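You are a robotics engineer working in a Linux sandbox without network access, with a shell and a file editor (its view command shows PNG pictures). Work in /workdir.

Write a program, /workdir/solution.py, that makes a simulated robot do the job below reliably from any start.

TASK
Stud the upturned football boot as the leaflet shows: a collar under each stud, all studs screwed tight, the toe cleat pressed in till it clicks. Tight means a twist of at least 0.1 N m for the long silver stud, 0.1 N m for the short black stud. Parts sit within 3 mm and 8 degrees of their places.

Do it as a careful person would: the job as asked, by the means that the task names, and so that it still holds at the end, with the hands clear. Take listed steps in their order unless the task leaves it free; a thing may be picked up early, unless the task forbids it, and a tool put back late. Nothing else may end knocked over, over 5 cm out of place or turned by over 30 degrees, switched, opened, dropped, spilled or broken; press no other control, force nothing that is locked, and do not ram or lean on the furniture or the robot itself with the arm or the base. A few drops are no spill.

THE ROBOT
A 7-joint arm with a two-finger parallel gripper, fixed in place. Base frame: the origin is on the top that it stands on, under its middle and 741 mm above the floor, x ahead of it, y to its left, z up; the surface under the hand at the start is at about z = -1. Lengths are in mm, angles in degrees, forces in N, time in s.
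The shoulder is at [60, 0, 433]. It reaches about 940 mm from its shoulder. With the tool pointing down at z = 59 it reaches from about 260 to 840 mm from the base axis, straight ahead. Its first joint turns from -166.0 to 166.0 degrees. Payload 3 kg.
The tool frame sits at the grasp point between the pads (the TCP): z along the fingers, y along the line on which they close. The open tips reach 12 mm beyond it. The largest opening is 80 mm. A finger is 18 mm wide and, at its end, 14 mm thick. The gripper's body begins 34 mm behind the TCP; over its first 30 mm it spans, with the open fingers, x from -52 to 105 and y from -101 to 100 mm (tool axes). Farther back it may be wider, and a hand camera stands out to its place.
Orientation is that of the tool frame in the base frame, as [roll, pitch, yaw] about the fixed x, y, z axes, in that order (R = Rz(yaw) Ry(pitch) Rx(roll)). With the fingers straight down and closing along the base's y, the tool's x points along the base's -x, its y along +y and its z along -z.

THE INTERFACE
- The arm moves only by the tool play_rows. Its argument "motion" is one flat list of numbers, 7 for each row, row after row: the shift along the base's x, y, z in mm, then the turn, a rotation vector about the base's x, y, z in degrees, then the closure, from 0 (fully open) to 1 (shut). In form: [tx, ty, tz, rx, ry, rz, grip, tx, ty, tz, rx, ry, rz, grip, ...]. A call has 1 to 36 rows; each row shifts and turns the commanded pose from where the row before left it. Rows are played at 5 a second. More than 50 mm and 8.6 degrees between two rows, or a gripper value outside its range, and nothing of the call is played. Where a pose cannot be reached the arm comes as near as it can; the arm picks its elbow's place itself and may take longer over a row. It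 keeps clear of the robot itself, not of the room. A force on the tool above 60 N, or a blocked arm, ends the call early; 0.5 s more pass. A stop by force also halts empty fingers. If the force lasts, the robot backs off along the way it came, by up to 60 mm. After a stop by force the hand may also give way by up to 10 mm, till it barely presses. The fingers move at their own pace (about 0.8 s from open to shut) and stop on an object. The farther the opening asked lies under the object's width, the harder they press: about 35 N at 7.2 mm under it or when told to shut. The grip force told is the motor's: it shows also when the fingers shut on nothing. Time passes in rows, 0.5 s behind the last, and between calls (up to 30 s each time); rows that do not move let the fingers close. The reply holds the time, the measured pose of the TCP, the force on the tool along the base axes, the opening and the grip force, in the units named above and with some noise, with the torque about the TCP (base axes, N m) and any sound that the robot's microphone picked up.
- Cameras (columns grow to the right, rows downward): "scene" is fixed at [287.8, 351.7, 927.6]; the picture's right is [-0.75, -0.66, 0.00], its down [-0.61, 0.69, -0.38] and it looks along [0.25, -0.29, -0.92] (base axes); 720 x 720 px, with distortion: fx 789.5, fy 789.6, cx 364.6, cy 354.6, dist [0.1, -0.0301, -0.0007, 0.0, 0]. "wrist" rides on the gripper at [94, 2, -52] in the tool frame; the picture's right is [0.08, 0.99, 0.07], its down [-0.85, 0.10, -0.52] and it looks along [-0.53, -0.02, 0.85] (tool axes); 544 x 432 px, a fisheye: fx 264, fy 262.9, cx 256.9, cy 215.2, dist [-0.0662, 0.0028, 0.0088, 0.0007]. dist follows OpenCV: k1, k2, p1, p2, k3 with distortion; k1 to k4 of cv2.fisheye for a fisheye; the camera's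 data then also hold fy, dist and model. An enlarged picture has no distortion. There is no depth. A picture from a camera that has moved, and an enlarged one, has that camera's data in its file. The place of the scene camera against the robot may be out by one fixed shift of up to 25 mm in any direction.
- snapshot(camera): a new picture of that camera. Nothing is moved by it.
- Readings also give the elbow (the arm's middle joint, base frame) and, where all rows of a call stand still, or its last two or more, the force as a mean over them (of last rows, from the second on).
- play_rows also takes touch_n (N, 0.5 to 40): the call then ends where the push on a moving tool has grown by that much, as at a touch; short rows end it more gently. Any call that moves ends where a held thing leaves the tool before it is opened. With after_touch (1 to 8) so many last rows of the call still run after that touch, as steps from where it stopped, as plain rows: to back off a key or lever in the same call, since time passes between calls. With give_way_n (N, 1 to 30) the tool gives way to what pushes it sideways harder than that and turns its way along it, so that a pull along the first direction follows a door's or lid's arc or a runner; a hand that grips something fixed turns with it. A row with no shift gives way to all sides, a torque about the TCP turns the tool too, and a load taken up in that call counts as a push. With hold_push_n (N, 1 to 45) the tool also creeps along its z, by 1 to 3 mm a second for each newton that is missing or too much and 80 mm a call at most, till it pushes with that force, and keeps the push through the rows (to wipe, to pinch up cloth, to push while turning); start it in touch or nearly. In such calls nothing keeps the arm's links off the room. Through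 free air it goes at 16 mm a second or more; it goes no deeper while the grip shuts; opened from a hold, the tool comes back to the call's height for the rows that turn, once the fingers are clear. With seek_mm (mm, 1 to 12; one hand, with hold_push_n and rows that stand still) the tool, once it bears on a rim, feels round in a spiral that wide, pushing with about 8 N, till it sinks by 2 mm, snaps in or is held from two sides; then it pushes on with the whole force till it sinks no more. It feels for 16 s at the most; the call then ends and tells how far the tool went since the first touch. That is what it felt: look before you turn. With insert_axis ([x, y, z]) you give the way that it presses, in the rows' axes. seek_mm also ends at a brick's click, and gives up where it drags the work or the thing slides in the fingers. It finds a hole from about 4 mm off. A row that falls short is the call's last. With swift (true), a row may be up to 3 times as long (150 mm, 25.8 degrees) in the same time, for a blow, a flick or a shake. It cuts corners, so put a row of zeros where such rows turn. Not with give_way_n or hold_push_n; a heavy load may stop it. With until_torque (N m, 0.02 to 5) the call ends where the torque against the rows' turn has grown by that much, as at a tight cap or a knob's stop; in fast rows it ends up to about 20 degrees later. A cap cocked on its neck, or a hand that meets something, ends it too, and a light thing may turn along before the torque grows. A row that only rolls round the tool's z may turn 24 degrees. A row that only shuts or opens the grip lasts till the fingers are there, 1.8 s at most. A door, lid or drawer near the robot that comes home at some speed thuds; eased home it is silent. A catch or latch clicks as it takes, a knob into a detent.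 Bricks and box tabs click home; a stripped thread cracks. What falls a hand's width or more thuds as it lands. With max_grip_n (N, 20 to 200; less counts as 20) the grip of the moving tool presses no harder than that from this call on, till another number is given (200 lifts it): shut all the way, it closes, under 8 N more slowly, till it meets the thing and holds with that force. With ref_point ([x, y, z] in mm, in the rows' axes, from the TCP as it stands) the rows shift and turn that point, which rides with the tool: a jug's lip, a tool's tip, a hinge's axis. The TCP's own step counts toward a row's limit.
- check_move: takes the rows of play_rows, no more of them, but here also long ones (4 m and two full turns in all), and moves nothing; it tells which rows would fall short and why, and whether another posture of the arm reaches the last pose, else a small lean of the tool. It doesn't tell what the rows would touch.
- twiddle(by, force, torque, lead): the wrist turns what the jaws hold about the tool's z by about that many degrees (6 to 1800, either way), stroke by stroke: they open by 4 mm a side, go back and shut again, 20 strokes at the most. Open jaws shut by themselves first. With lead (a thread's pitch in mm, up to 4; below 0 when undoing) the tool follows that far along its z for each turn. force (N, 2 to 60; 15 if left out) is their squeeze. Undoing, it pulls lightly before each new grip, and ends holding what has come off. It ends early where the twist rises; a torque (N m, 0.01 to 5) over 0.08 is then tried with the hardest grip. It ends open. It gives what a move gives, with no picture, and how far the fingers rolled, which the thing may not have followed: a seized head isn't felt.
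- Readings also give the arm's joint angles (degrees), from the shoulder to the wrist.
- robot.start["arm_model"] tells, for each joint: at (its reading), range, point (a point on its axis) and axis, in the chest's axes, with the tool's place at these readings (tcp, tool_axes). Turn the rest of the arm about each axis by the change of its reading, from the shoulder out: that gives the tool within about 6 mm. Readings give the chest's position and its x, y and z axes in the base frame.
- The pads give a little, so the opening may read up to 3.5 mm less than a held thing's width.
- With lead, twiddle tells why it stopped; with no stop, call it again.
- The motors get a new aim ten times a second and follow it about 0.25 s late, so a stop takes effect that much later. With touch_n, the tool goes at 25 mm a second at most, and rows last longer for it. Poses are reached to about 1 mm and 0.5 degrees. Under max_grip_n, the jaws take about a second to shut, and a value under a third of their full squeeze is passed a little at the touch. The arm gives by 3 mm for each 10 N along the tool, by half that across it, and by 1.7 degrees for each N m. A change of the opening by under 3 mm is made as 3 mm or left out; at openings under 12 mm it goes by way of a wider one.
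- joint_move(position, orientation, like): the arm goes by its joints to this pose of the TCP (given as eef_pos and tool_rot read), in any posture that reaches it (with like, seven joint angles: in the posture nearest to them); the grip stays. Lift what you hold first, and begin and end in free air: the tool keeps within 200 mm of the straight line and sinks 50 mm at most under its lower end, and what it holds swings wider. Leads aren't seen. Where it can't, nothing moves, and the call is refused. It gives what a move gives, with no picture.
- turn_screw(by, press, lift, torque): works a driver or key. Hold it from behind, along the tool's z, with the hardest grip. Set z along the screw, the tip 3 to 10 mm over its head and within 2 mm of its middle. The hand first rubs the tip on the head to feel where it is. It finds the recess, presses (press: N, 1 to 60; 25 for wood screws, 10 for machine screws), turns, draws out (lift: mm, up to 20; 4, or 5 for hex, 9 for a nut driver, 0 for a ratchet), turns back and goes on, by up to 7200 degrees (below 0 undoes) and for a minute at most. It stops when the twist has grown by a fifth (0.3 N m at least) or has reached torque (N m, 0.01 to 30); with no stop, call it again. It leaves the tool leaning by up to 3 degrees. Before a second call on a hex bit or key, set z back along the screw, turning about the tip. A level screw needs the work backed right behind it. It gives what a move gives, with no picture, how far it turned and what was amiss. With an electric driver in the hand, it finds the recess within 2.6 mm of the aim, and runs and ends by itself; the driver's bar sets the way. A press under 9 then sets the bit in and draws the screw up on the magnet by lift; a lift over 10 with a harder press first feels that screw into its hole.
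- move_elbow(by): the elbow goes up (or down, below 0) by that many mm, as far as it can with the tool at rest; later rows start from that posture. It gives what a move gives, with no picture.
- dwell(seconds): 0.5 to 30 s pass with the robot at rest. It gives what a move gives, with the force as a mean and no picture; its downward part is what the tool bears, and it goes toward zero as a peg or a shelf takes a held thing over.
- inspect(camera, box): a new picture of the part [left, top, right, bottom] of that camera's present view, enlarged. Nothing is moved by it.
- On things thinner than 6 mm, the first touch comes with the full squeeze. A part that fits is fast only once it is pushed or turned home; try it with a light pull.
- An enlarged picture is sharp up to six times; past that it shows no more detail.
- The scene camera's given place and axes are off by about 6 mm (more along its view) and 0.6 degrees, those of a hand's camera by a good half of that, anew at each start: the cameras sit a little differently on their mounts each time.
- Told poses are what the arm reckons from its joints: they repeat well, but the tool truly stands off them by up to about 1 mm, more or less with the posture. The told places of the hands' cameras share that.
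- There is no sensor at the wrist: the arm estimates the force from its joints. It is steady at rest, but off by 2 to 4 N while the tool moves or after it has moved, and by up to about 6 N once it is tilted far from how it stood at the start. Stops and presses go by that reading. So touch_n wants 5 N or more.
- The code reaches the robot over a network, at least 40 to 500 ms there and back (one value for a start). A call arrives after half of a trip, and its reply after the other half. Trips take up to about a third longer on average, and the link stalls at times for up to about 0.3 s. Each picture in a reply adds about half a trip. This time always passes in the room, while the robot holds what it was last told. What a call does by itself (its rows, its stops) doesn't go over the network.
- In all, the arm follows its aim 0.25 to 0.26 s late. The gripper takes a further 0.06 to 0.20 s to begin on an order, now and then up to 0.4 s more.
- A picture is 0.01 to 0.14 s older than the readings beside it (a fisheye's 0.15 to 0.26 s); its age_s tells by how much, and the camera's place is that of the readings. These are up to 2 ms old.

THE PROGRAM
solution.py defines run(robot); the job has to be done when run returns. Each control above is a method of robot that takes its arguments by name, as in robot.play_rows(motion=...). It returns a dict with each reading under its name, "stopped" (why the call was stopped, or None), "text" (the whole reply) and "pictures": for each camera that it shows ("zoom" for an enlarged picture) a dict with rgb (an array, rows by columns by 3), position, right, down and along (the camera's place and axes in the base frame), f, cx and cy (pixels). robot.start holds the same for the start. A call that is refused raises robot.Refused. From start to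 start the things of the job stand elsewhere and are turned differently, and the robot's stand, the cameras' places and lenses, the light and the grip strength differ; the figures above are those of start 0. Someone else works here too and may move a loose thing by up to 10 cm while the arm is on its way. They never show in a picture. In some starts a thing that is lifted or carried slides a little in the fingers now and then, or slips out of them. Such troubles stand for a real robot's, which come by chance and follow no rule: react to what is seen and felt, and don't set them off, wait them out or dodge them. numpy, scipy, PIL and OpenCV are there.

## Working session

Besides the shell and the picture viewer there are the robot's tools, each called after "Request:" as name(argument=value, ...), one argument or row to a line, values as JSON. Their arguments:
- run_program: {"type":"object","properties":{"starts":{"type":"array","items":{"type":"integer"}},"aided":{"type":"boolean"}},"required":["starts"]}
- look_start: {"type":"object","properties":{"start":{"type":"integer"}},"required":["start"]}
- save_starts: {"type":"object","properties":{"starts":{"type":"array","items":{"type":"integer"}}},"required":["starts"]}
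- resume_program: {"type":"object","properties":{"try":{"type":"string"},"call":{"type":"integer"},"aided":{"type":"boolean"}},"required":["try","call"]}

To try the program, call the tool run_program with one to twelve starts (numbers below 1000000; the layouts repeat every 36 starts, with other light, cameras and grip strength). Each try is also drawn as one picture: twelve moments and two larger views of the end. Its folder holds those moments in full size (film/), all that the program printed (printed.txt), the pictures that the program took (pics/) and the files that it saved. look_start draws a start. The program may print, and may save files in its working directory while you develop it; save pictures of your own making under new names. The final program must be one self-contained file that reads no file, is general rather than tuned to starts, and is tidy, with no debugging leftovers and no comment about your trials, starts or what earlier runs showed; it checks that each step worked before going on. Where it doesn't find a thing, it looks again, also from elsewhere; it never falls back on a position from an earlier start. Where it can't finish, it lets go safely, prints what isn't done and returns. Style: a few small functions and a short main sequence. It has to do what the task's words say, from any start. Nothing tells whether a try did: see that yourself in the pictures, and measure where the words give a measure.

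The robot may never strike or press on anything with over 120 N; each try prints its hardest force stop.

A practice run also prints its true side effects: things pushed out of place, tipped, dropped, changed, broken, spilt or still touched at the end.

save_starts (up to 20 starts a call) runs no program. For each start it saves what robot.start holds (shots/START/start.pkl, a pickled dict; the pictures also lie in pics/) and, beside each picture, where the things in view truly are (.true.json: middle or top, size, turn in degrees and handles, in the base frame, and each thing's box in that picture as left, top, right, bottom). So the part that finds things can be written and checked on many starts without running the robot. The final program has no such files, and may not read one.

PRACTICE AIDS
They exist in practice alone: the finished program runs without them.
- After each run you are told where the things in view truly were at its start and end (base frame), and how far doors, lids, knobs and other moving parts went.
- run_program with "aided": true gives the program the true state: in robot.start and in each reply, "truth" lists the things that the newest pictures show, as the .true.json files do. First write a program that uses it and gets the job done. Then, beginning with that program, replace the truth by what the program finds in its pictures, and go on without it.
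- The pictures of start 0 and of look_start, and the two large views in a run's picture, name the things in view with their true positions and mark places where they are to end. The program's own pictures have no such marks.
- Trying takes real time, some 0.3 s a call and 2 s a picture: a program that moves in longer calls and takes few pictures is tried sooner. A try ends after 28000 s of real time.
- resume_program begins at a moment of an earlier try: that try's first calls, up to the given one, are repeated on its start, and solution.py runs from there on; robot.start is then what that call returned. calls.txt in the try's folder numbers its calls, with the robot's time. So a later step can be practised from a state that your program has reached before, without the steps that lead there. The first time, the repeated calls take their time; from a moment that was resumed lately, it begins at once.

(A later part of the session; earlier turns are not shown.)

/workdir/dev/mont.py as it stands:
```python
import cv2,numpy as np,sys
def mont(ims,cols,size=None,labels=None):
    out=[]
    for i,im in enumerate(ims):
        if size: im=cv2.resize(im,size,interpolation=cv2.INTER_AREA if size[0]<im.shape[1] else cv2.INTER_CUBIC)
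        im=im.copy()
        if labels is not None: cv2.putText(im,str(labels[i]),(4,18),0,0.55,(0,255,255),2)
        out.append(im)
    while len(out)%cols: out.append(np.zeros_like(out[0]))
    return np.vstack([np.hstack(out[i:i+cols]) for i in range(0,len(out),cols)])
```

View /workdir/view/m0.png

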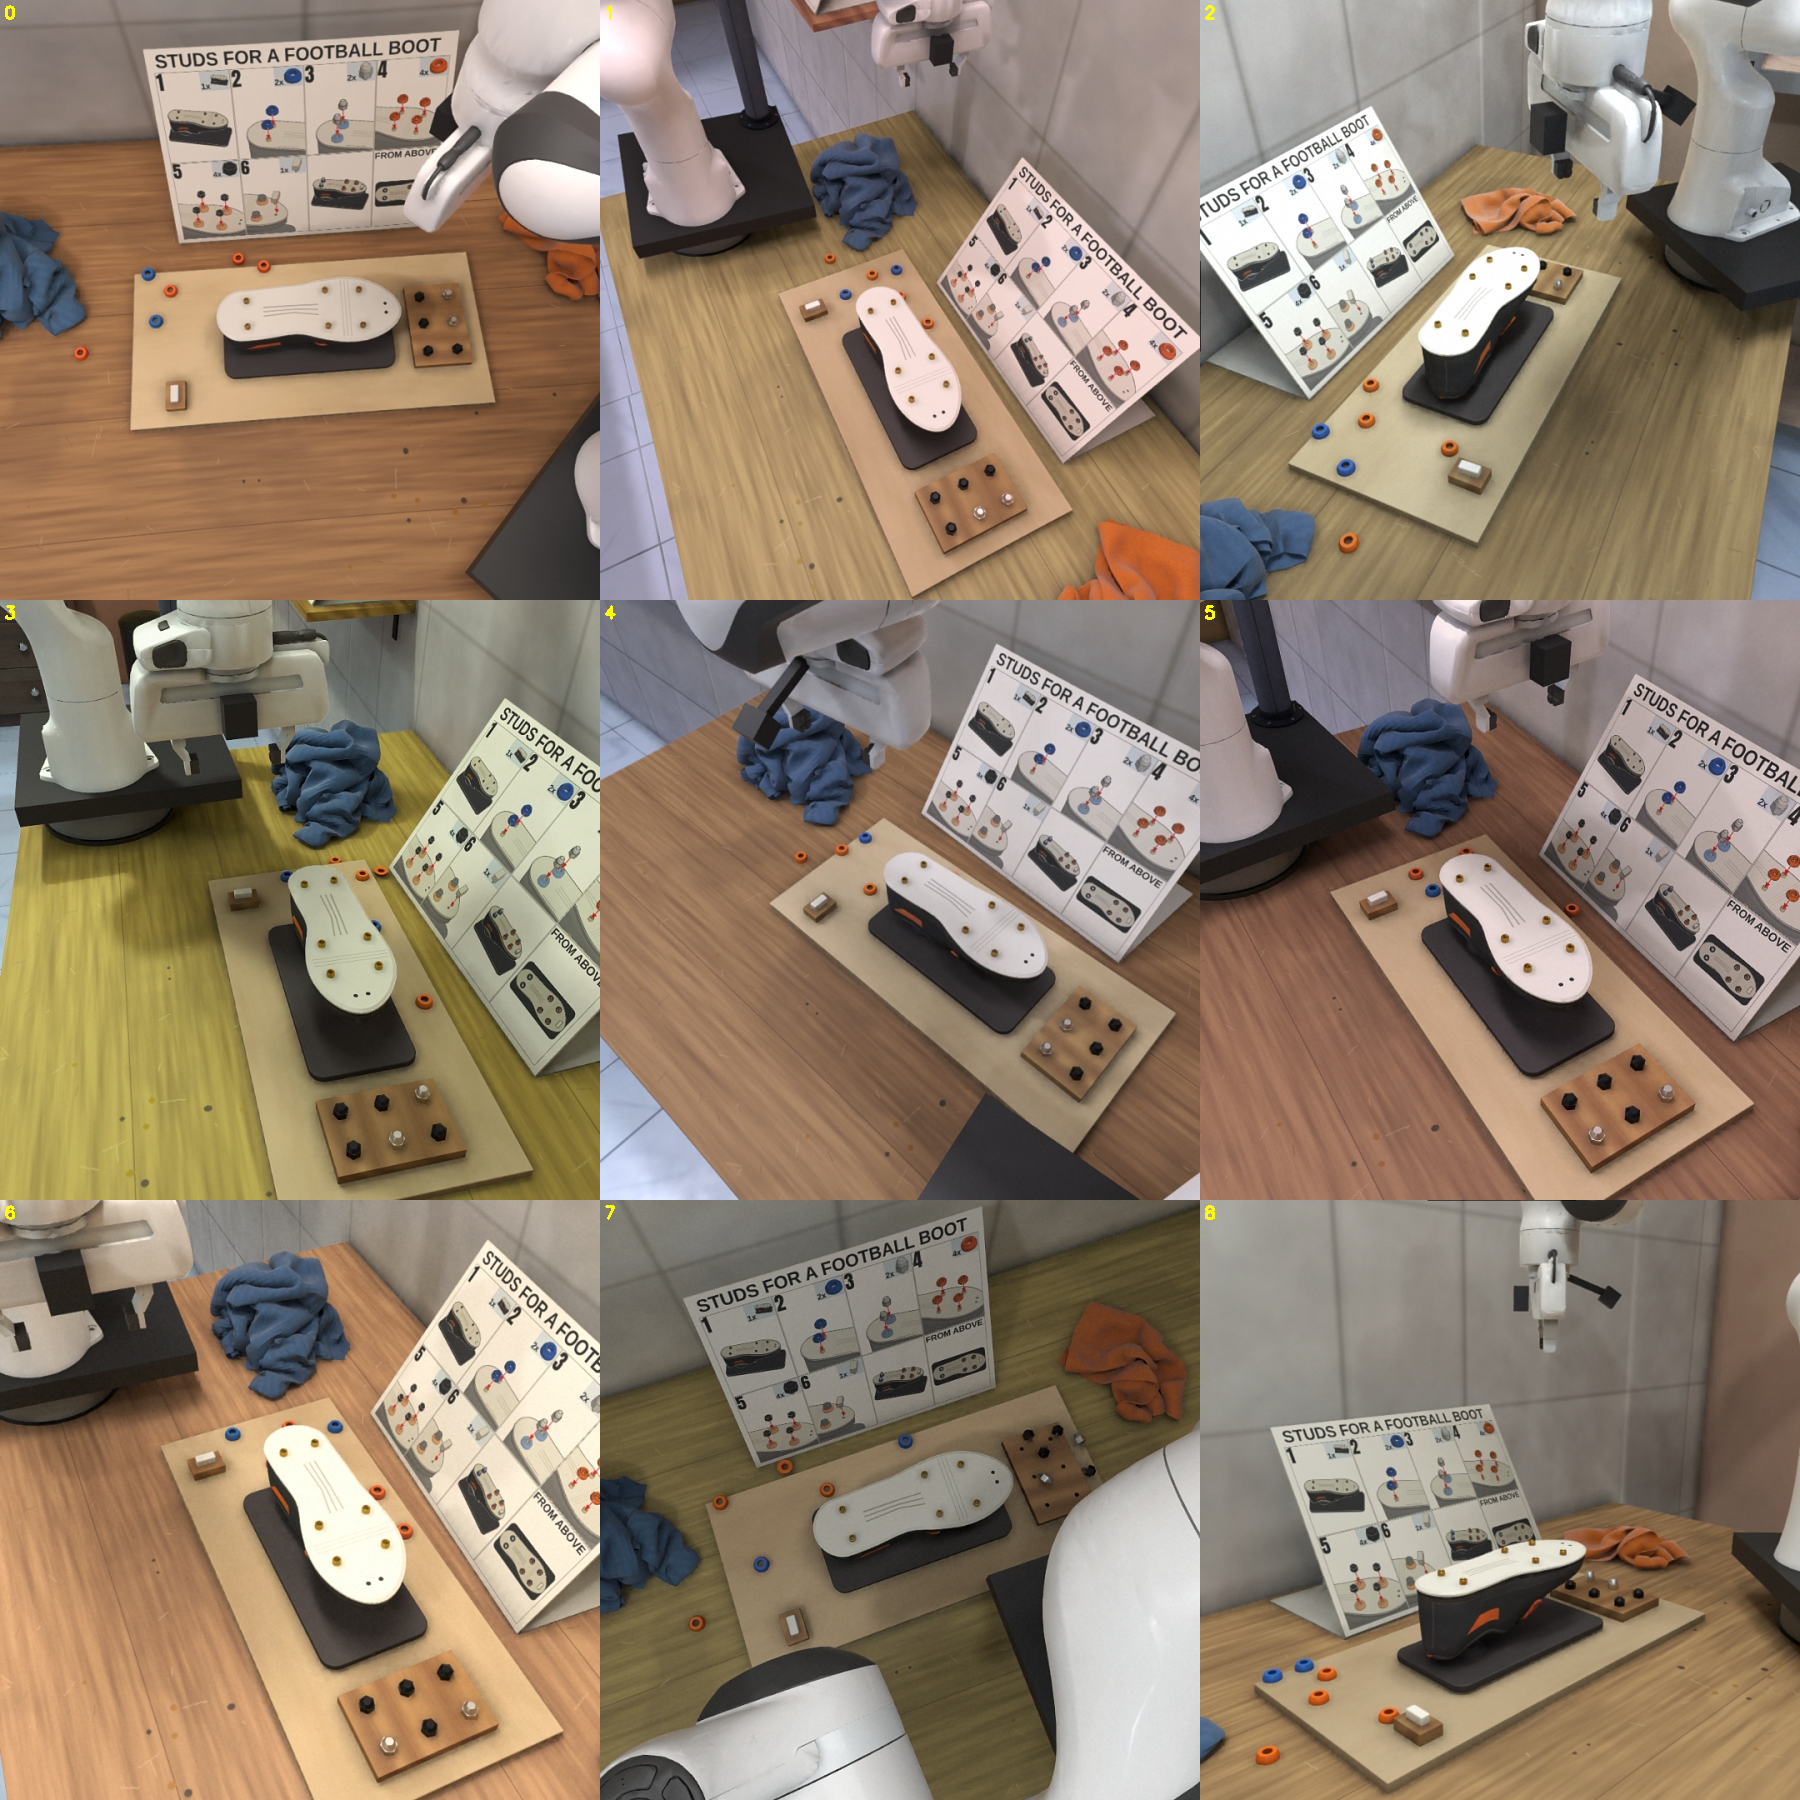

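View /workdir/view/m1.png

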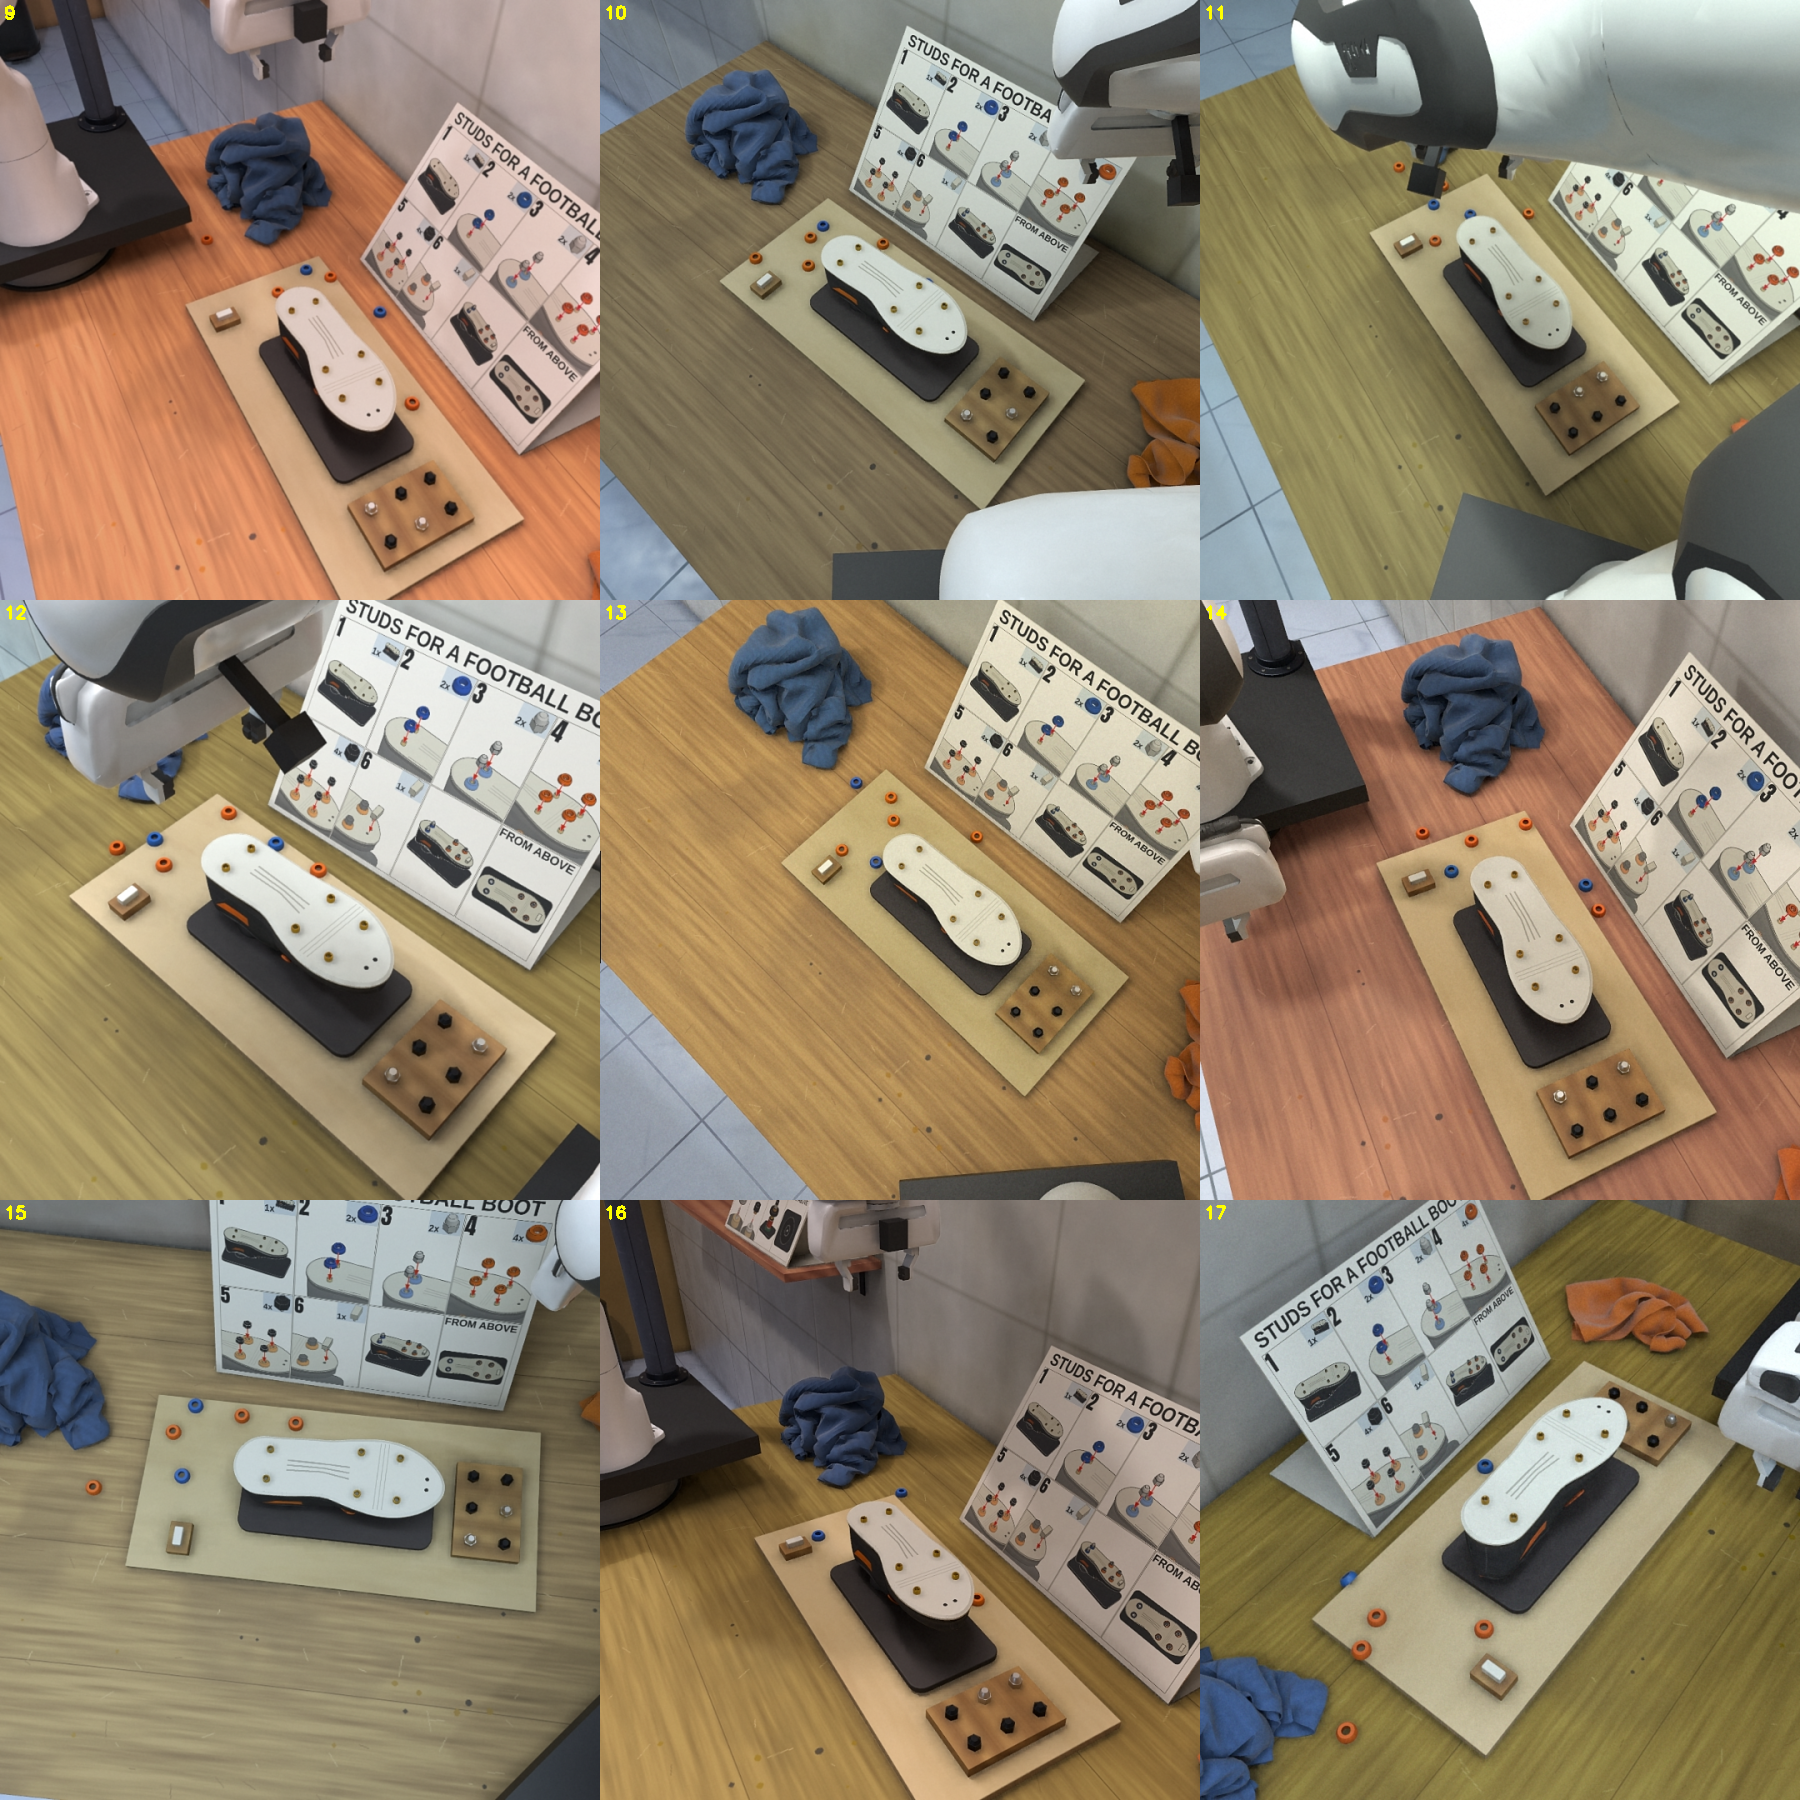

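```bash
cd /workdir; cat > dev/lay.py <<'E'
import json,pickle,numpy as np
for i in range(36):
    t=json.load(open(f'shots/{i}/pics/000_scene.true.json'))['things']
    print('---',i)
    print('  '.join(f"{x['name'].split()[0][:3]}{x['name'].split()[-1][:3]} {[int(v) for v in x['centre']]}".replace(', ',',')+(f" T{x['tilt']}" if x['tilt'] else '')+(f" y{x['yaw']:.0f} {x['size']}" if x['name'].split()[-1] in('stand','cleat','leaflet') else '') for x in t if 'cloth' not in x['name'] and 'shirt' not in x['name']))
E
python3 dev/lay.py | cut -c1-700 | head -40
```

```text
--- 0
blucol [757,194,14]  blucol [691,240,14]  oracol [676,78,3]  oracol [710,191,14]  oracol [740,348,3]  oracol [633,64,14]  lonstu [356,-55,28]  lonstu [388,-85,28]  shostu [386,-24,26]  shostu [417,-53,26]  shostu [325,-25,26]  shostu [355,6,26]  whicle [583,299,24] y47 [11.0, 24.0, 19.0]  foosta [505,102,66] y-133 [253.0, 122.0, 111.0]  stuboa [505,102,11]  stulea [691,-96,132] y-133 [420.0, 193.0, 265.0]
--- 1
blucol [292,339,15]  blucol [317,222,15]  oracol [359,323,15]  oracol [288,288,15]  oracol [208,221,2]  oracol [436,351,15]  lonstu [792,292,30]  lonstu [787,341,30]  shostu [744,287,28]  shostu [749,239,28]  shostu [738,335,28]  shostu [798,244,28]  whicle [337,153,26] y-174 [13.0, 28.0, 21.0]
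--- 2
blucol [773,175,11]  blucol [752,247,11]  oracol [695,114,11]  oracol [623,265,11]  oracol [766,343,-1]  oracol [714,179,11]  lonstu [349,5,26]  lonstu [382,-96,26]  shostu [382,-29,24]  shostu [416,-63,24]  shostu [348,-62,24]  shostu [315,-28,24]  whicle [613,318,23] y47 [12.0, 27.0, 21.0]  foosta [519,104,68] y-136 [278.0, 134.0, 122.0]  stuboa [519,104,8]
--- 3
blucol [443,340,7]  blucol [296,252,7]  oracol [324,366,7]  oracol [263,342,-5]  oracol [595,352,7]  oracol [310,403,-5] T180  lonstu [774,241,21]  lonstu [730,288,21]  shostu [729,243,19]  shostu [727,198,19]  shostu [772,196,19]  shostu [775,286,19]  whicle [340,174,18] y176 [12.0, 25.0, 20.0]  foosta [548,249,61] y-2 [264.0, 127.0, 115.0]  stuboa [548,249,4]  stulea [510,521,124] y2 [420.0, 193.0, 265.0]
--- 4
blucol [440,622,9]  oracol [395,637,9]  oracol [350,689,-3]  oracol [356,547,9]  lonstu [317,187,23]  lonstu [271,193,23]  shostu [356,136,21]  shostu [362,182,21]  shostu [266,147,21]  shostu [311,142,21]  whicle [280,585,20] y83 [12.0, 26.0, 20.0]  foosta [339,369,64] y-97 [267.0, 129.0, 117.0]  stuboa [339,369,6]
--- 5
blucol [254,249,7]  blucol [277,197,7]  oracol [234,286,7]  oracol [372,291,7]  oracol [230,197,7]  oracol [420,345,-5]  lonstu [726,219,22]  lonstu [719,125,22]  shostu [675,175,20]  shostu [672,128,20]  shostu [678,222,20]  shostu [723,172,20]  whicle [263,116,19] y180 [12.0, 27.0, 21.0]  foosta [485,188,64] y-4 [279.0, 134.0, 122.0]  stulea [508,465,124] y-4 [420.0, 193.0, 265.0]  stuboa [485,188,4]
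--- 6
blucol [276,389,14]  blucol [241,238,14]  oracol [495,402,14]  oracol [254,323,14]  oracol [420,396,14]  oracol [318,278,14]  lonstu [759,259,30]  lonstu [752,357,30]  shostu [707,304,27]  shostu [704,353,27]  shostu [755,308,27]  shostu [710,256,27]  whicle [295,185,26] y-176 [13.0, 28.0, 21.0]  foosta [509,290,73] y4 [286.0, 138.0, 125.0]
--- 7
blucol [288,522,12]  blucol [407,246,12]  oracol [370,391,12]  oracol [405,556,12]  oracol [237,638,-1]  oracol [432,444,-1] T180  lonstu [314,-20,16] T90  lonstu [270,63,31] T90  shostu [311,47,31] T90  shostu [343,60,31] T90  shostu [263,-12,16] T90  shostu [335,15,31] T90  whicle [181,500,24] y90 [13.0, 28.0, 22.0]
--- 8
blucol [728,121,14]  blucol [757,145,14]  oracol [697,143,14]  oracol [693,195,14]  oracol [722,280,2]  oracol [613,233,14]  lonstu [359,-131,28]  lonstu [328,-99,28]  shostu [361,-67,26]  shostu [392,-100,26]  shostu [297,-66,26]  shostu [330,-35,26]  whicle [580,259,24] y44 [12.0, 25.0, 19.0]  stulea [623,-193,131] y-134 [420.0, 193.0, 265.0]  foosta [490,58,67] y-136 [263.0, 127.0, 115.0]
--- 9
blucol [285,357,8]  blucol [417,420,-4]  oracol [320,384,8]  oracol [308,292,8]  oracol [122,244,-4]  oracol [590,359,8]  lonstu [740,262,21]  lonstu [696,220,21]  shostu [697,263,19]  shostu [698,307,19]  shostu [739,219,19]  shostu [741,306,19]  whicle [324,191,18] y-1 [11.0, 24.0, 19.0]  foosta [523,267,59] y-1 [254.0, 122.0, 111.0]  stulea [513,545,125] y-2 [420.0, 193.0, 265.0]
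--- 10
blucol [701,249,10]  blucol [569,73,10]  oracol [614,272,10]  oracol [675,270,10]  oracol [633,362,10]  oracol [657,144,10]  lonstu [333,-26,24]  lonstu [332,37,24]  shostu [364,6,22]  shostu [396,-26,22]  shostu [301,5,22]  shostu [365,-58,22]  whicle [574,339,21] y-132 [12.0, 25.0, 19.0]  stulea [715,-13,127] y-135 [420.0, 193.0, 265.0]  foosta [490,135,64] y-134 [263.0, 127.0, 115.0]
--- 11
blucol [620,430,8]  blucol [617,361,8]  oracol [547,402,8]  oracol [673,432,-3]  oracol [691,525,-3]  oracol [657,264,-3]  lonstu [376,78,22]  lonstu [343,105,22]  shostu [310,133,20]  shostu [316,72,20]  shostu [282,100,20]  shostu [349,44,20]  whicle [522,441,19] y50 [11.0, 24.0, 19.0]  foosta [456,239,60] y-130 [254.0, 122.0, 111.0]  stuboa [456,239,5]
--- 12
blucol [644,-220,12]  blucol [763,-110,12]  oracol [719,-90,12]  oracol [572,-229,12]  oracol [795,-69,0]  oracol [732,-213,12]  lonstu [269,-168,26]  lonstu [310,-76,26]  shostu [312,-121,24]  shostu [314,-166,24]  shostu [265,-78,24]  shostu [267,-123,24]  whicle [697,-20,23] y5 [12.0, 26.0, 20.0]  foosta [494,-113,66] y-177 [266.0, 128.0, 116.0]  stuboa [494,-113,9]
--- 13
blucol [775,249,-4]  blucol [619,224,8]  oracol [656,53,-4]  oracol [735,191,8]  oracol [645,278,8]  oracol [692,190,8]  lonstu [380,-63,21]  lonstu [413,-35,21]  shostu [384,-2,19]  shostu [352,-31,19]  shostu [323,1,19]  shostu [355,30,19]  whicle [610,304,18] y41 [11.0, 24.0, 19.0]  stulea [706,-84,125] y-137 [420.0, 193.0, 265.0]  foosta [515,113,59] y-139 [254.0, 122.0, 111.0]
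--- 14
blucol [268,291,9]  blucol [362,465,-3]  oracol [229,428,9]  oracol [227,340,9]  oracol [175,279,-3]  oracol [410,461,-3]  lonstu [640,372,22]  lonstu [642,286,22]  shostu [641,329,20]  shostu [685,287,20]  shostu [684,330,20]  shostu [683,374,20]  whicle [272,240,19] y-179 [11.0, 24.0, 19.0]  foosta [467,325,60] y1 [254.0, 122.0, 111.0]
--- 15
blucol [782,139,9]  blucol [711,219,9]  oracol [771,188,9]  oracol [666,49,9]  oracol [784,321,-3]  oracol [726,99,9]  lonstu [376,-74,23]  lonstu [380,-11,23]  shostu [410,-44,21]  shostu [440,-78,21]  shostu [346,-41,21]  shostu [407,-108,21]  whicle [641,277,19] y42 [12.0, 25.0, 20.0]  stulea [709,-128,126] y-140 [420.0, 193.0, 265.0]  foosta [544,77,62] y-138 [264.0, 127.0, 116.0]
--- 16
blucol [291,398,-1]  blucol [331,216,10]  oracol [322,323,10]  oracol [336,283,10]  oracol [506,328,10]  oracol [580,321,10]  lonstu [722,257,23]  lonstu [718,214,23]  shostu [713,171,21]  shostu [760,210,21]  shostu [756,167,21]  shostu [765,252,21]  whicle [343,172,20] y174 [11.0, 24.0, 19.0]
--- 17
blucol [393,-334,7]  blucol [636,-361,2] T49  oracol [657,-293,7]  oracol [698,-278,7]  oracol [775,-229,-5]  oracol [593,-181,7]  lonstu [228,-213,22]  lonstu [182,-165,22]  shostu [181,-212,20]  shostu [227,-261,20]  shostu [229,-166,20]  shostu [180,-260,20]  whicle [635,-134,19] y-1 [12.0, 27.0, 21.0]  foosta [418,-217,64] y179 [277.0, 134.0, 121.0]  stuboa [418,-217,4]
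--- 18
blucol [761,-349,10]  oracol [645,-428,10]  oracol [740,-417,10]  oracol [810,-277,-2]  oracol [650,-379,10]  lonstu [252,-316,25]  lonstu [299,-314,25]  shostu [297,-267,23]  shostu [301,-362,23]  shostu [250,-269,23]  shostu [253,-363,23]  whicle [702,-212,21] y-3 [12.0, 27.0, 21.0]  foosta [489,-307,67] y-178 [278.0, 134.0, 122.0]
--- 19
blucol [623,-196,12]  blucol [590,-381,0]  oracol [608,-243,12]  oracol [671,-251,12]  oracol [716,-182,0]  oracol [667,-337,12]  lonstu [177,-276,27]  lonstu [229,-318,27]  shostu [223,-271,25]  shostu [218,-224,25]  shostu [171,-229,25]  shostu [182,-323,25]  whicle [617,-139,23] y6 [12.0, 27.0, 21.0]  foosta [412,-250,68] y-174 [277.0, 133.0, 121.0]
```

```bash
cd /workdir; python3 - <<'E'
import json,pickle,numpy as np
for i in range(36):
    t=json.load(open(f'shots/{i}/pics/000_scene.true.json'))['things']
    d=pickle.load(open(f'shots/{i}/start.pkl','rb'))
    w=d['pictures']['wrist']; s=d['pictures']['scene']
    from scipy.spatial.transform import Rotation as Ro
    R=Ro.from_euler('xyz',d['tool_rot'],degrees=True).as_matrix()
    odd=[(x['name'][:4]+x['name'][-4:],x['tilt']) for x in t if x['tilt']]
    r=[np.hypot(*x['centre'][:2]) for x in t if x['name'].split()[-1] in('collar','stud','cleat')]
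    c=[x['size'] for x in t if 'collar' in x['name']][0]
    print(i,np.round(R.T@(w['position']-d['eef_pos'])),np.round(R.T@w['along'],2),w['f'],w['rgb'].shape[:2],s['f'],s['rgb'].shape[:2],s.get('model'),'r',int(min(r)),int(max(r)),c[0],odd)
E
```

```text
0 [ 94.   2. -52.] [-0.53 -0.02  0.85] 264.0 (432, 544) 789.5 (720, 720) radial r 325 817 21.0 []Traceback (most recent call last):
  File "<stdin>", line 8, in <module>
KeyError: 'tilt'
```

```bash
cd /workdir; python3 -c "
import sys;sys.path.insert(0,'dev')
from mont import *
r=range(18,36)
cv2.imwrite(f'view/m2.png',mont([cv2.imread(f'shots/{i}/pics/000_scene.png') for i in r],5,(380,380),list(r)))
r=range(0,12)
cv2.imwrite(f'view/w0.png',mont([cv2.imread(f'shots/{i}/pics/000_wrist.png') for i in r],3,None,list(r)))
"
```

```text
(no output)
```

View /workdir/view/m2.png

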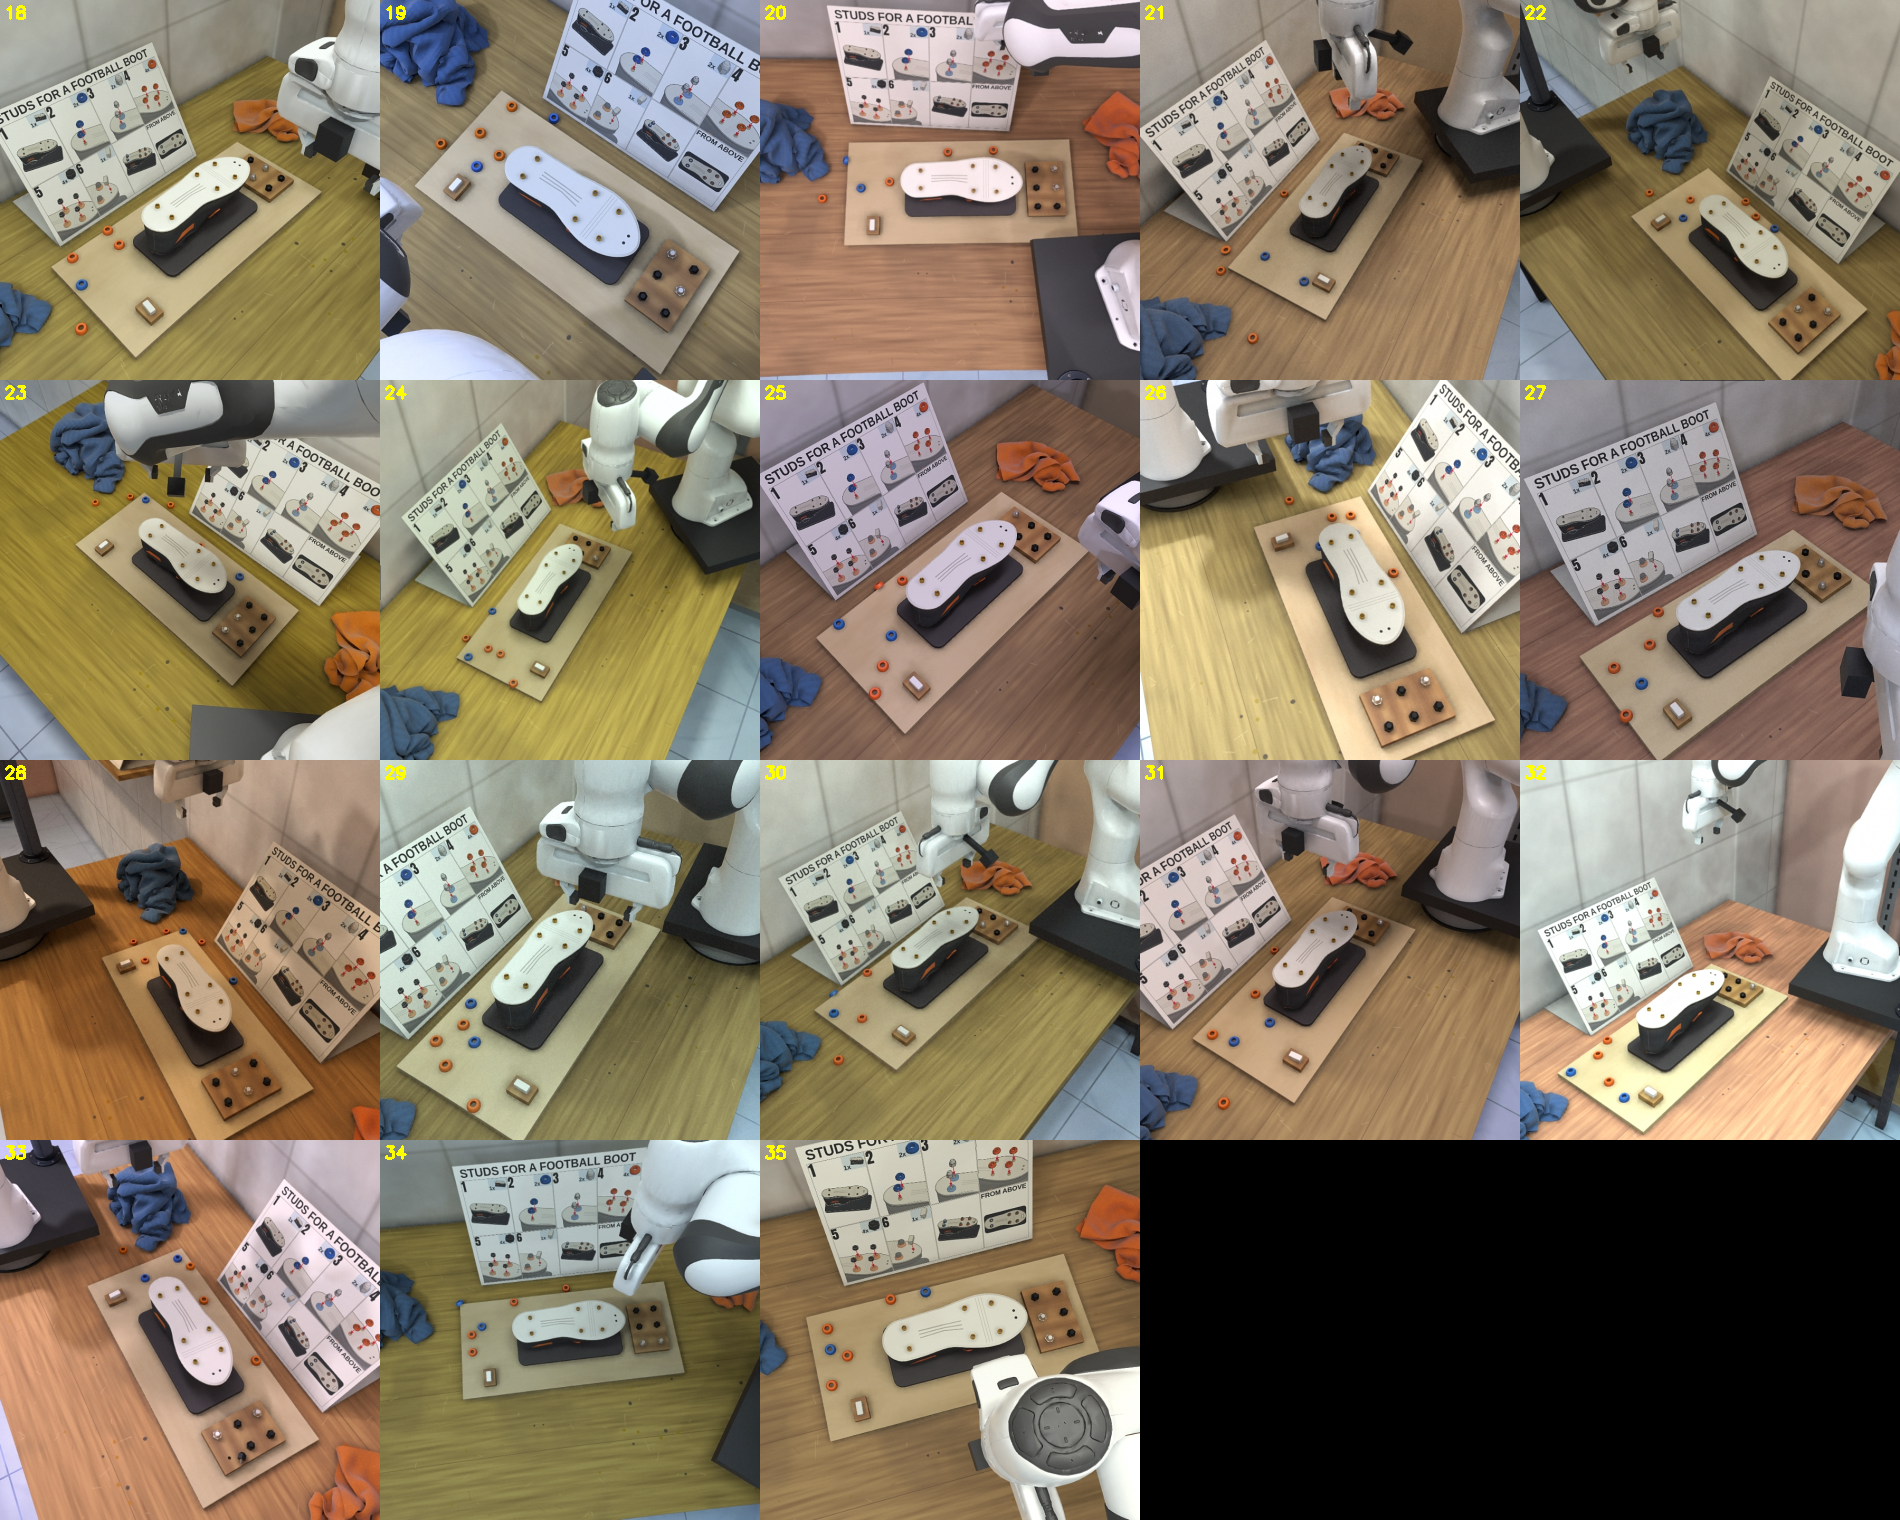

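View /workdir/view/w0.png

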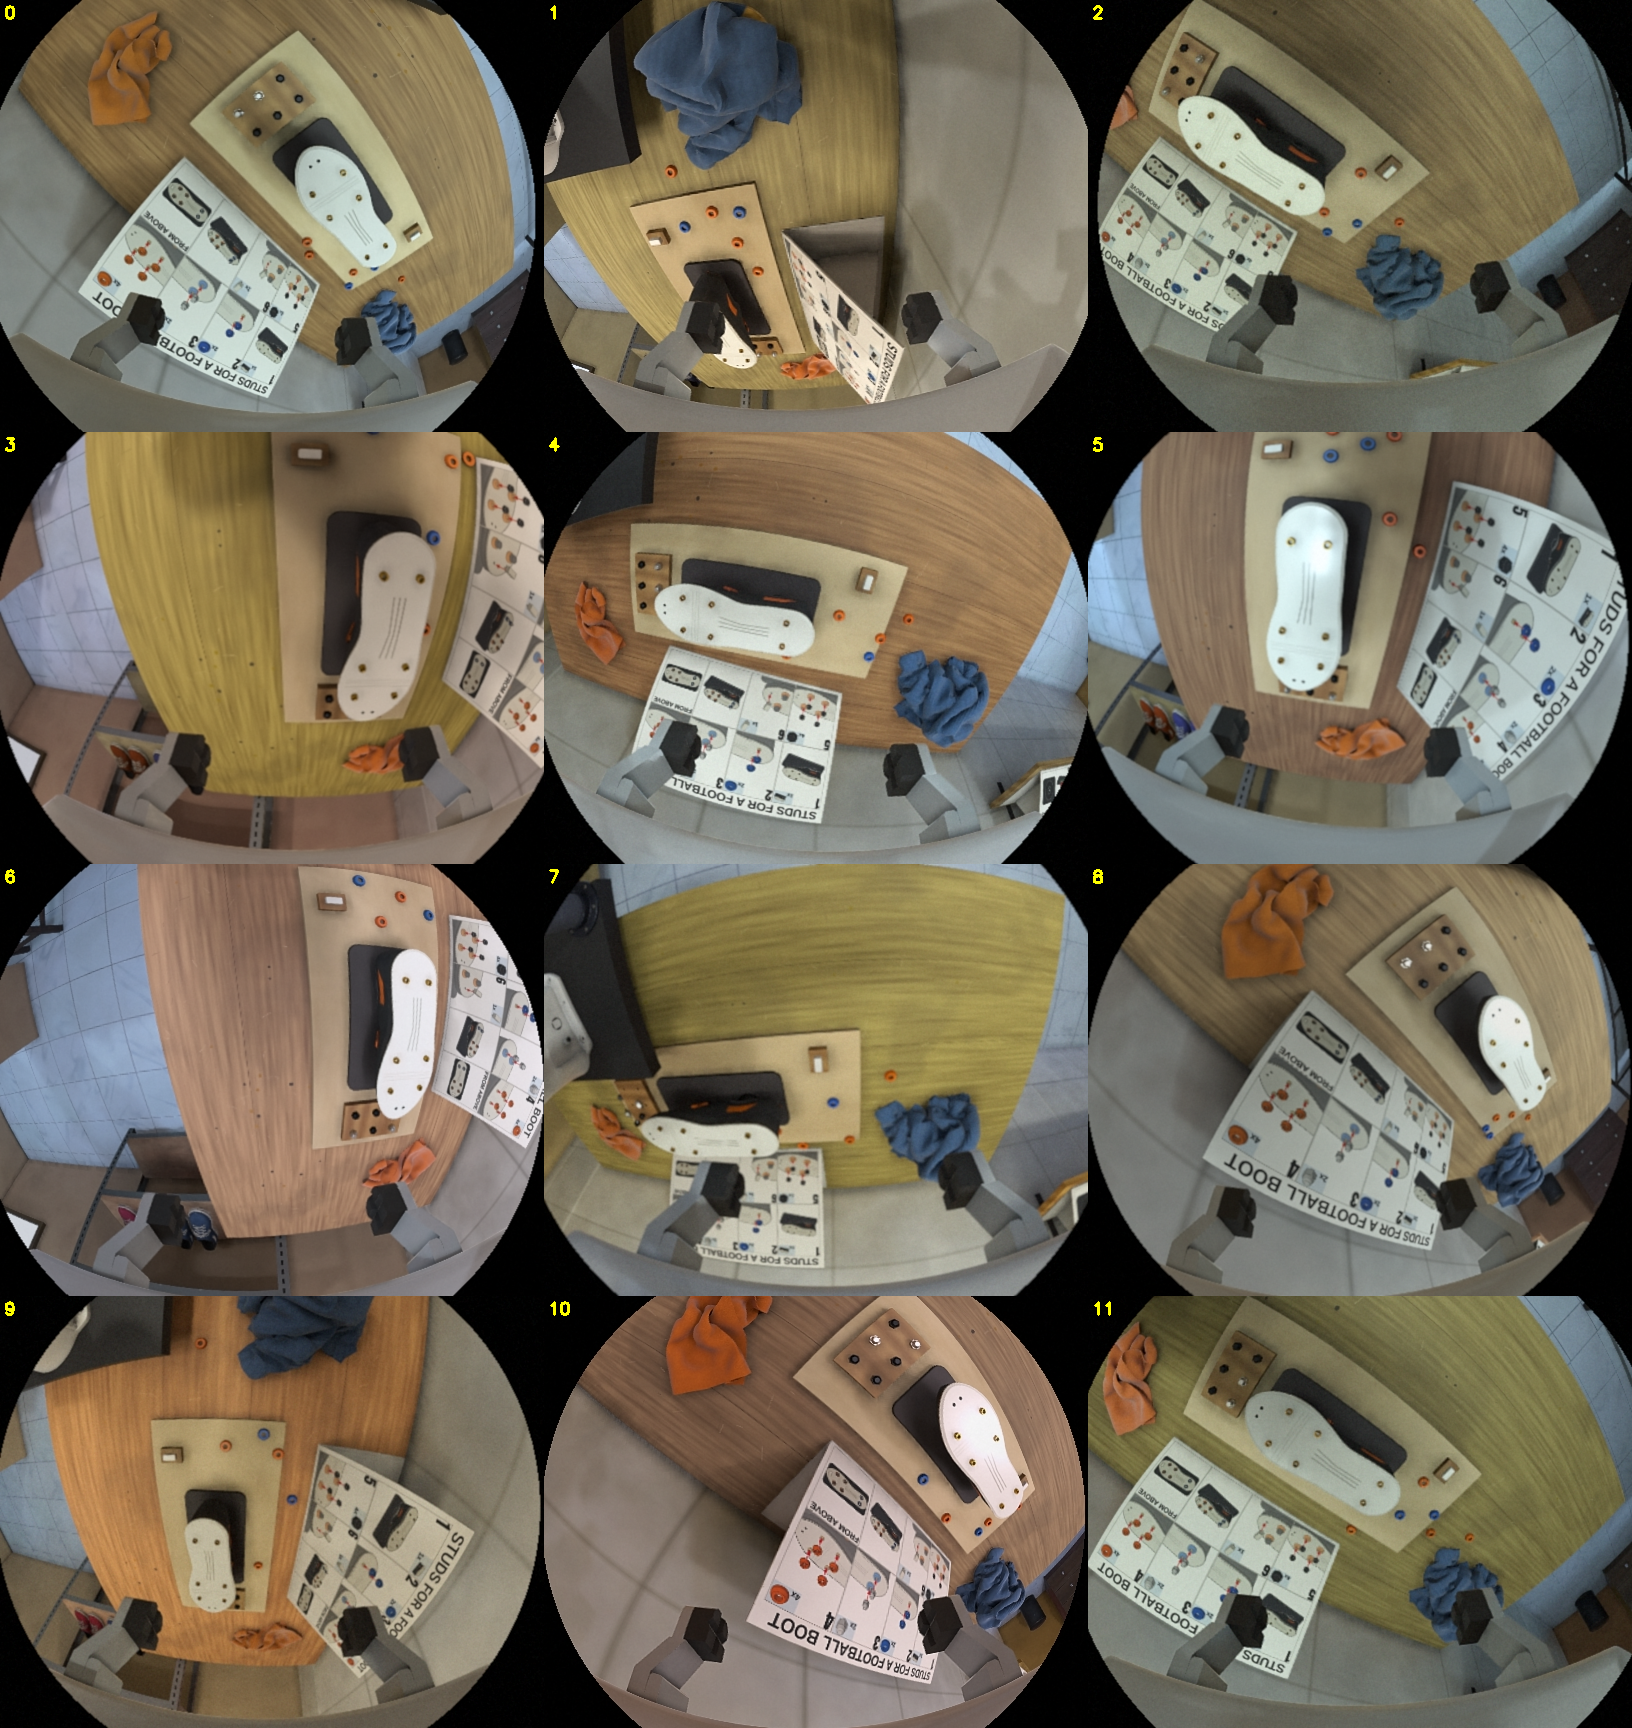

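```bash
cd /workdir; python3 - <<'E'
import json,pickle,numpy as np
from scipy.spatial.transform import Rotation as Ro
for i in range(36):
    t=json.load(open(f'shots/{i}/pics/000_scene.true.json'))['things']
    d=pickle.load(open(f'shots/{i}/start.pkl','rb'))
    w=d['pictures']['wrist']; s=d['pictures']['scene']
    R=Ro.from_euler('xyz',d['tool_rot'],degrees=True).as_matrix()
    odd=[(x['name'][:4]+x['name'][-4:],x['tilt']) for x in t if x.get('tilt')]
    r=[np.hypot(*x['centre'][:2]) for x in t if x['name'].split()[-1] in('collar','stud','cleat')]
    c=[x['size'] for x in t if 'collar' in x['name']][0]
    print(i,np.round(R.T@(w['position']-d['eef_pos'])),np.round(R.T@w['along'],2),w['f'],s['f'],s['rgb'].shape[:2],s.get('model'),'r',int(min(r)),int(max(r)),c[0],d['chest position'][2],odd)
E
```

```text
0 [ 94.   2. -52.] [-0.53 -0.02  0.85] 264.0 789.5 (720, 720) radial r 325 817 21.0 433.1 []
1 [ 91.  -3. -48.] [-0.58  0.05  0.81] 261.7 671.4 (720, 720) radial r 303 857 24.0 433.2 []
2 [ 87.  -3. -50.] [-0.62 -0.02  0.79] 245.7 764.5 (720, 720) radial r 316 839 23.0 433.0 []
3 [ 93.  -3. -50.] [-0.6  -0.07  0.8 ] 278.7 827.9 (720, 720) radial r 381 826 22.0 432.8 [('oranllar', 180)]
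4 [ 88.  -1. -52.] [-0.53  0.03  0.84] 256.8 761.5 (720, 720) radial r 303 772 22.0 433.0 []
5 [ 89.   6. -52.] [-0.55 -0.01  0.84] 263.0 868.1 (720, 720) radial r 287 758 23.0 433.0 []
6 [ 90.  -4. -51.] [-0.5  -0.    0.87] 271.7 883.9 (720, 720) radial r 338 832 24.0 432.9 []
7 [ 86.   1. -48.] [-0.55 -0.06  0.83] 268.2 800.3 (720, 720) radial r 263 687 24.0 433.0 [('oranllar', 180), ('longstud', 90), ('longstud', 90), ('shorstud', 90), ('shorstud', 90), ('shorstud', 90), ('shorstud', 90)]
8 [ 92.   2. -49.] [-0.51  0.07  0.86] 256.8 857.0 (720, 720) radial r 304 774 22.0 433.1 []
9 [ 92.   4. -48.] [-0.51  0.04  0.86] 246.6 767.0 (720, 720) radial r 272 801 21.0 432.9 []
10 [ 86.   1. -50.] [-0.55 -0.02  0.84] 254.4 719.5 (720, 720) radial r 301 743 22.0 433.0 []
11 [ 90.   6. -49.] [-0.54 -0.    0.84] 272.9 715.7 (720, 720) radial r 299 867 21.0 433.0 []
12 [ 84.   3. -49.] [-0.5  -0.01  0.87] 269.2 932.1 (720, 720) radial r 276 797 22.0 433.1 []
13 [ 88.  -3. -51.] [-0.58  0.07  0.81] 252.1 765.2 (720, 720) radial r 323 814 21.0 433.1 []
14 [ 94.  -5. -53.] [-0.49  0.01  0.87] 265.2 864.6 (720, 720) radial r 329 778 21.0 433.0 []
15 [ 89.   1. -48.] [-0.54 -0.05  0.84] 256.2 878.1 (720, 720) radial r 348 847 22.0 432.9 []
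16 [ 90.  -1. -51.] [-0.54  0.01  0.84] 280.2 797.9 (720, 720) radial r 383 805 21.0 433.2 []
17 [ 92.   2. -47.] [-0.58  0.05  0.81] 278.4 945.5 (720, 720) radial r 245 808 23.0 432.9 [('bluellar', 49)]
18 [ 86.   2. -50.] [-0.62 -0.02  0.79] 286.1 843.4 (720, 720) radial r 367 856 23.0 433.0 []
19 [ 93.  -4. -50.] [-0.53 -0.06  0.85] 246.3 971.6 (720, 720) radial r 285 747 23.0 433.0 []
20 [ 96.  -3. -53.] [-0.54 -0.06  0.84] 279.8 751.0 (720, 720) radial r 264 771 23.0 432.9 [('bluellar', 60)]
21 [ 84.   4. -48.] [-0.6  -0.03  0.8 ] 269.5 760.6 (720, 720) radial r 277 820 21.0 433.1 [('oranllar', 180)]
22 [ 92.   3. -48.] [-0.5  -0.05  0.86] 268.7 981.4 (720, 720) radial r 361 898 23.0 433.0 []
23 [ 86.  -2. -50.] [-0.55 -0.02  0.84] 256.0 758.0 (720, 720) radial r 324 867 21.0 433.2 []
24 [ 89.  -3. -52.] [-0.63  0.01  0.78] 252.2 952.5 (720, 720) radial r 351 813 21.0 433.1 []
25 [ 88.   4. -50.] [-0.59  0.    0.81] 271.9 836.8 (720, 720) radial r 307 809 23.0 433.0 [('oranllar', 48)]
26 [ 93.  -2. -53.] [-0.62 -0.04  0.78] 282.2 895.9 (720, 720) radial r 291 812 23.0 432.9 []
27 [ 89.   0. -47.] [-0.63  0.    0.78] 253.2 971.6 (720, 720) radial r 309 736 22.0 433.1 []
28 [ 94.   1. -50.] [-0.55  0.03  0.83] 252.9 757.2 (720, 720) radial r 362 804 21.0 433.0 []
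29 [ 93.   2. -47.] [-0.59  0.    0.81] 273.6 828.8 (720, 720) radial r 266 724 24.0 433.0 []
30 [ 94.  -1. -54.] [-0.51  0.03  0.86] 268.7 991.2 (720, 720) radial r 298 812 23.0 433.0 [('bluellar', 52)]
31 [ 92.  -4. -53.] [-0.63 -0.07  0.78] 277.9 788.6 (720, 720) radial r 268 813 22.0 433.1 []
32 [ 93.   1. -48.] [-0.58 -0.03  0.81] 272.9 981.4 (720, 720) radial r 328 850 24.0 433.1 []
33 [ 91.  -0. -50.] [-0.6   0.07  0.79] 257.4 780.5 (720, 720) radial r 311 859 24.0 432.9 [('shorstud', 90)]
34 [ 87.   5. -49.] [-0.59  0.01  0.81] 260.6 767.8 (720, 720) radial r 349 857 21.0 433.1 [('bluellar', 47)]
35 [ 90.  -6. -47.] [-0.49  0.04  0.87] 261.9 926.2 (720, 720) radial r 355 829 22.0 433.1 []
```

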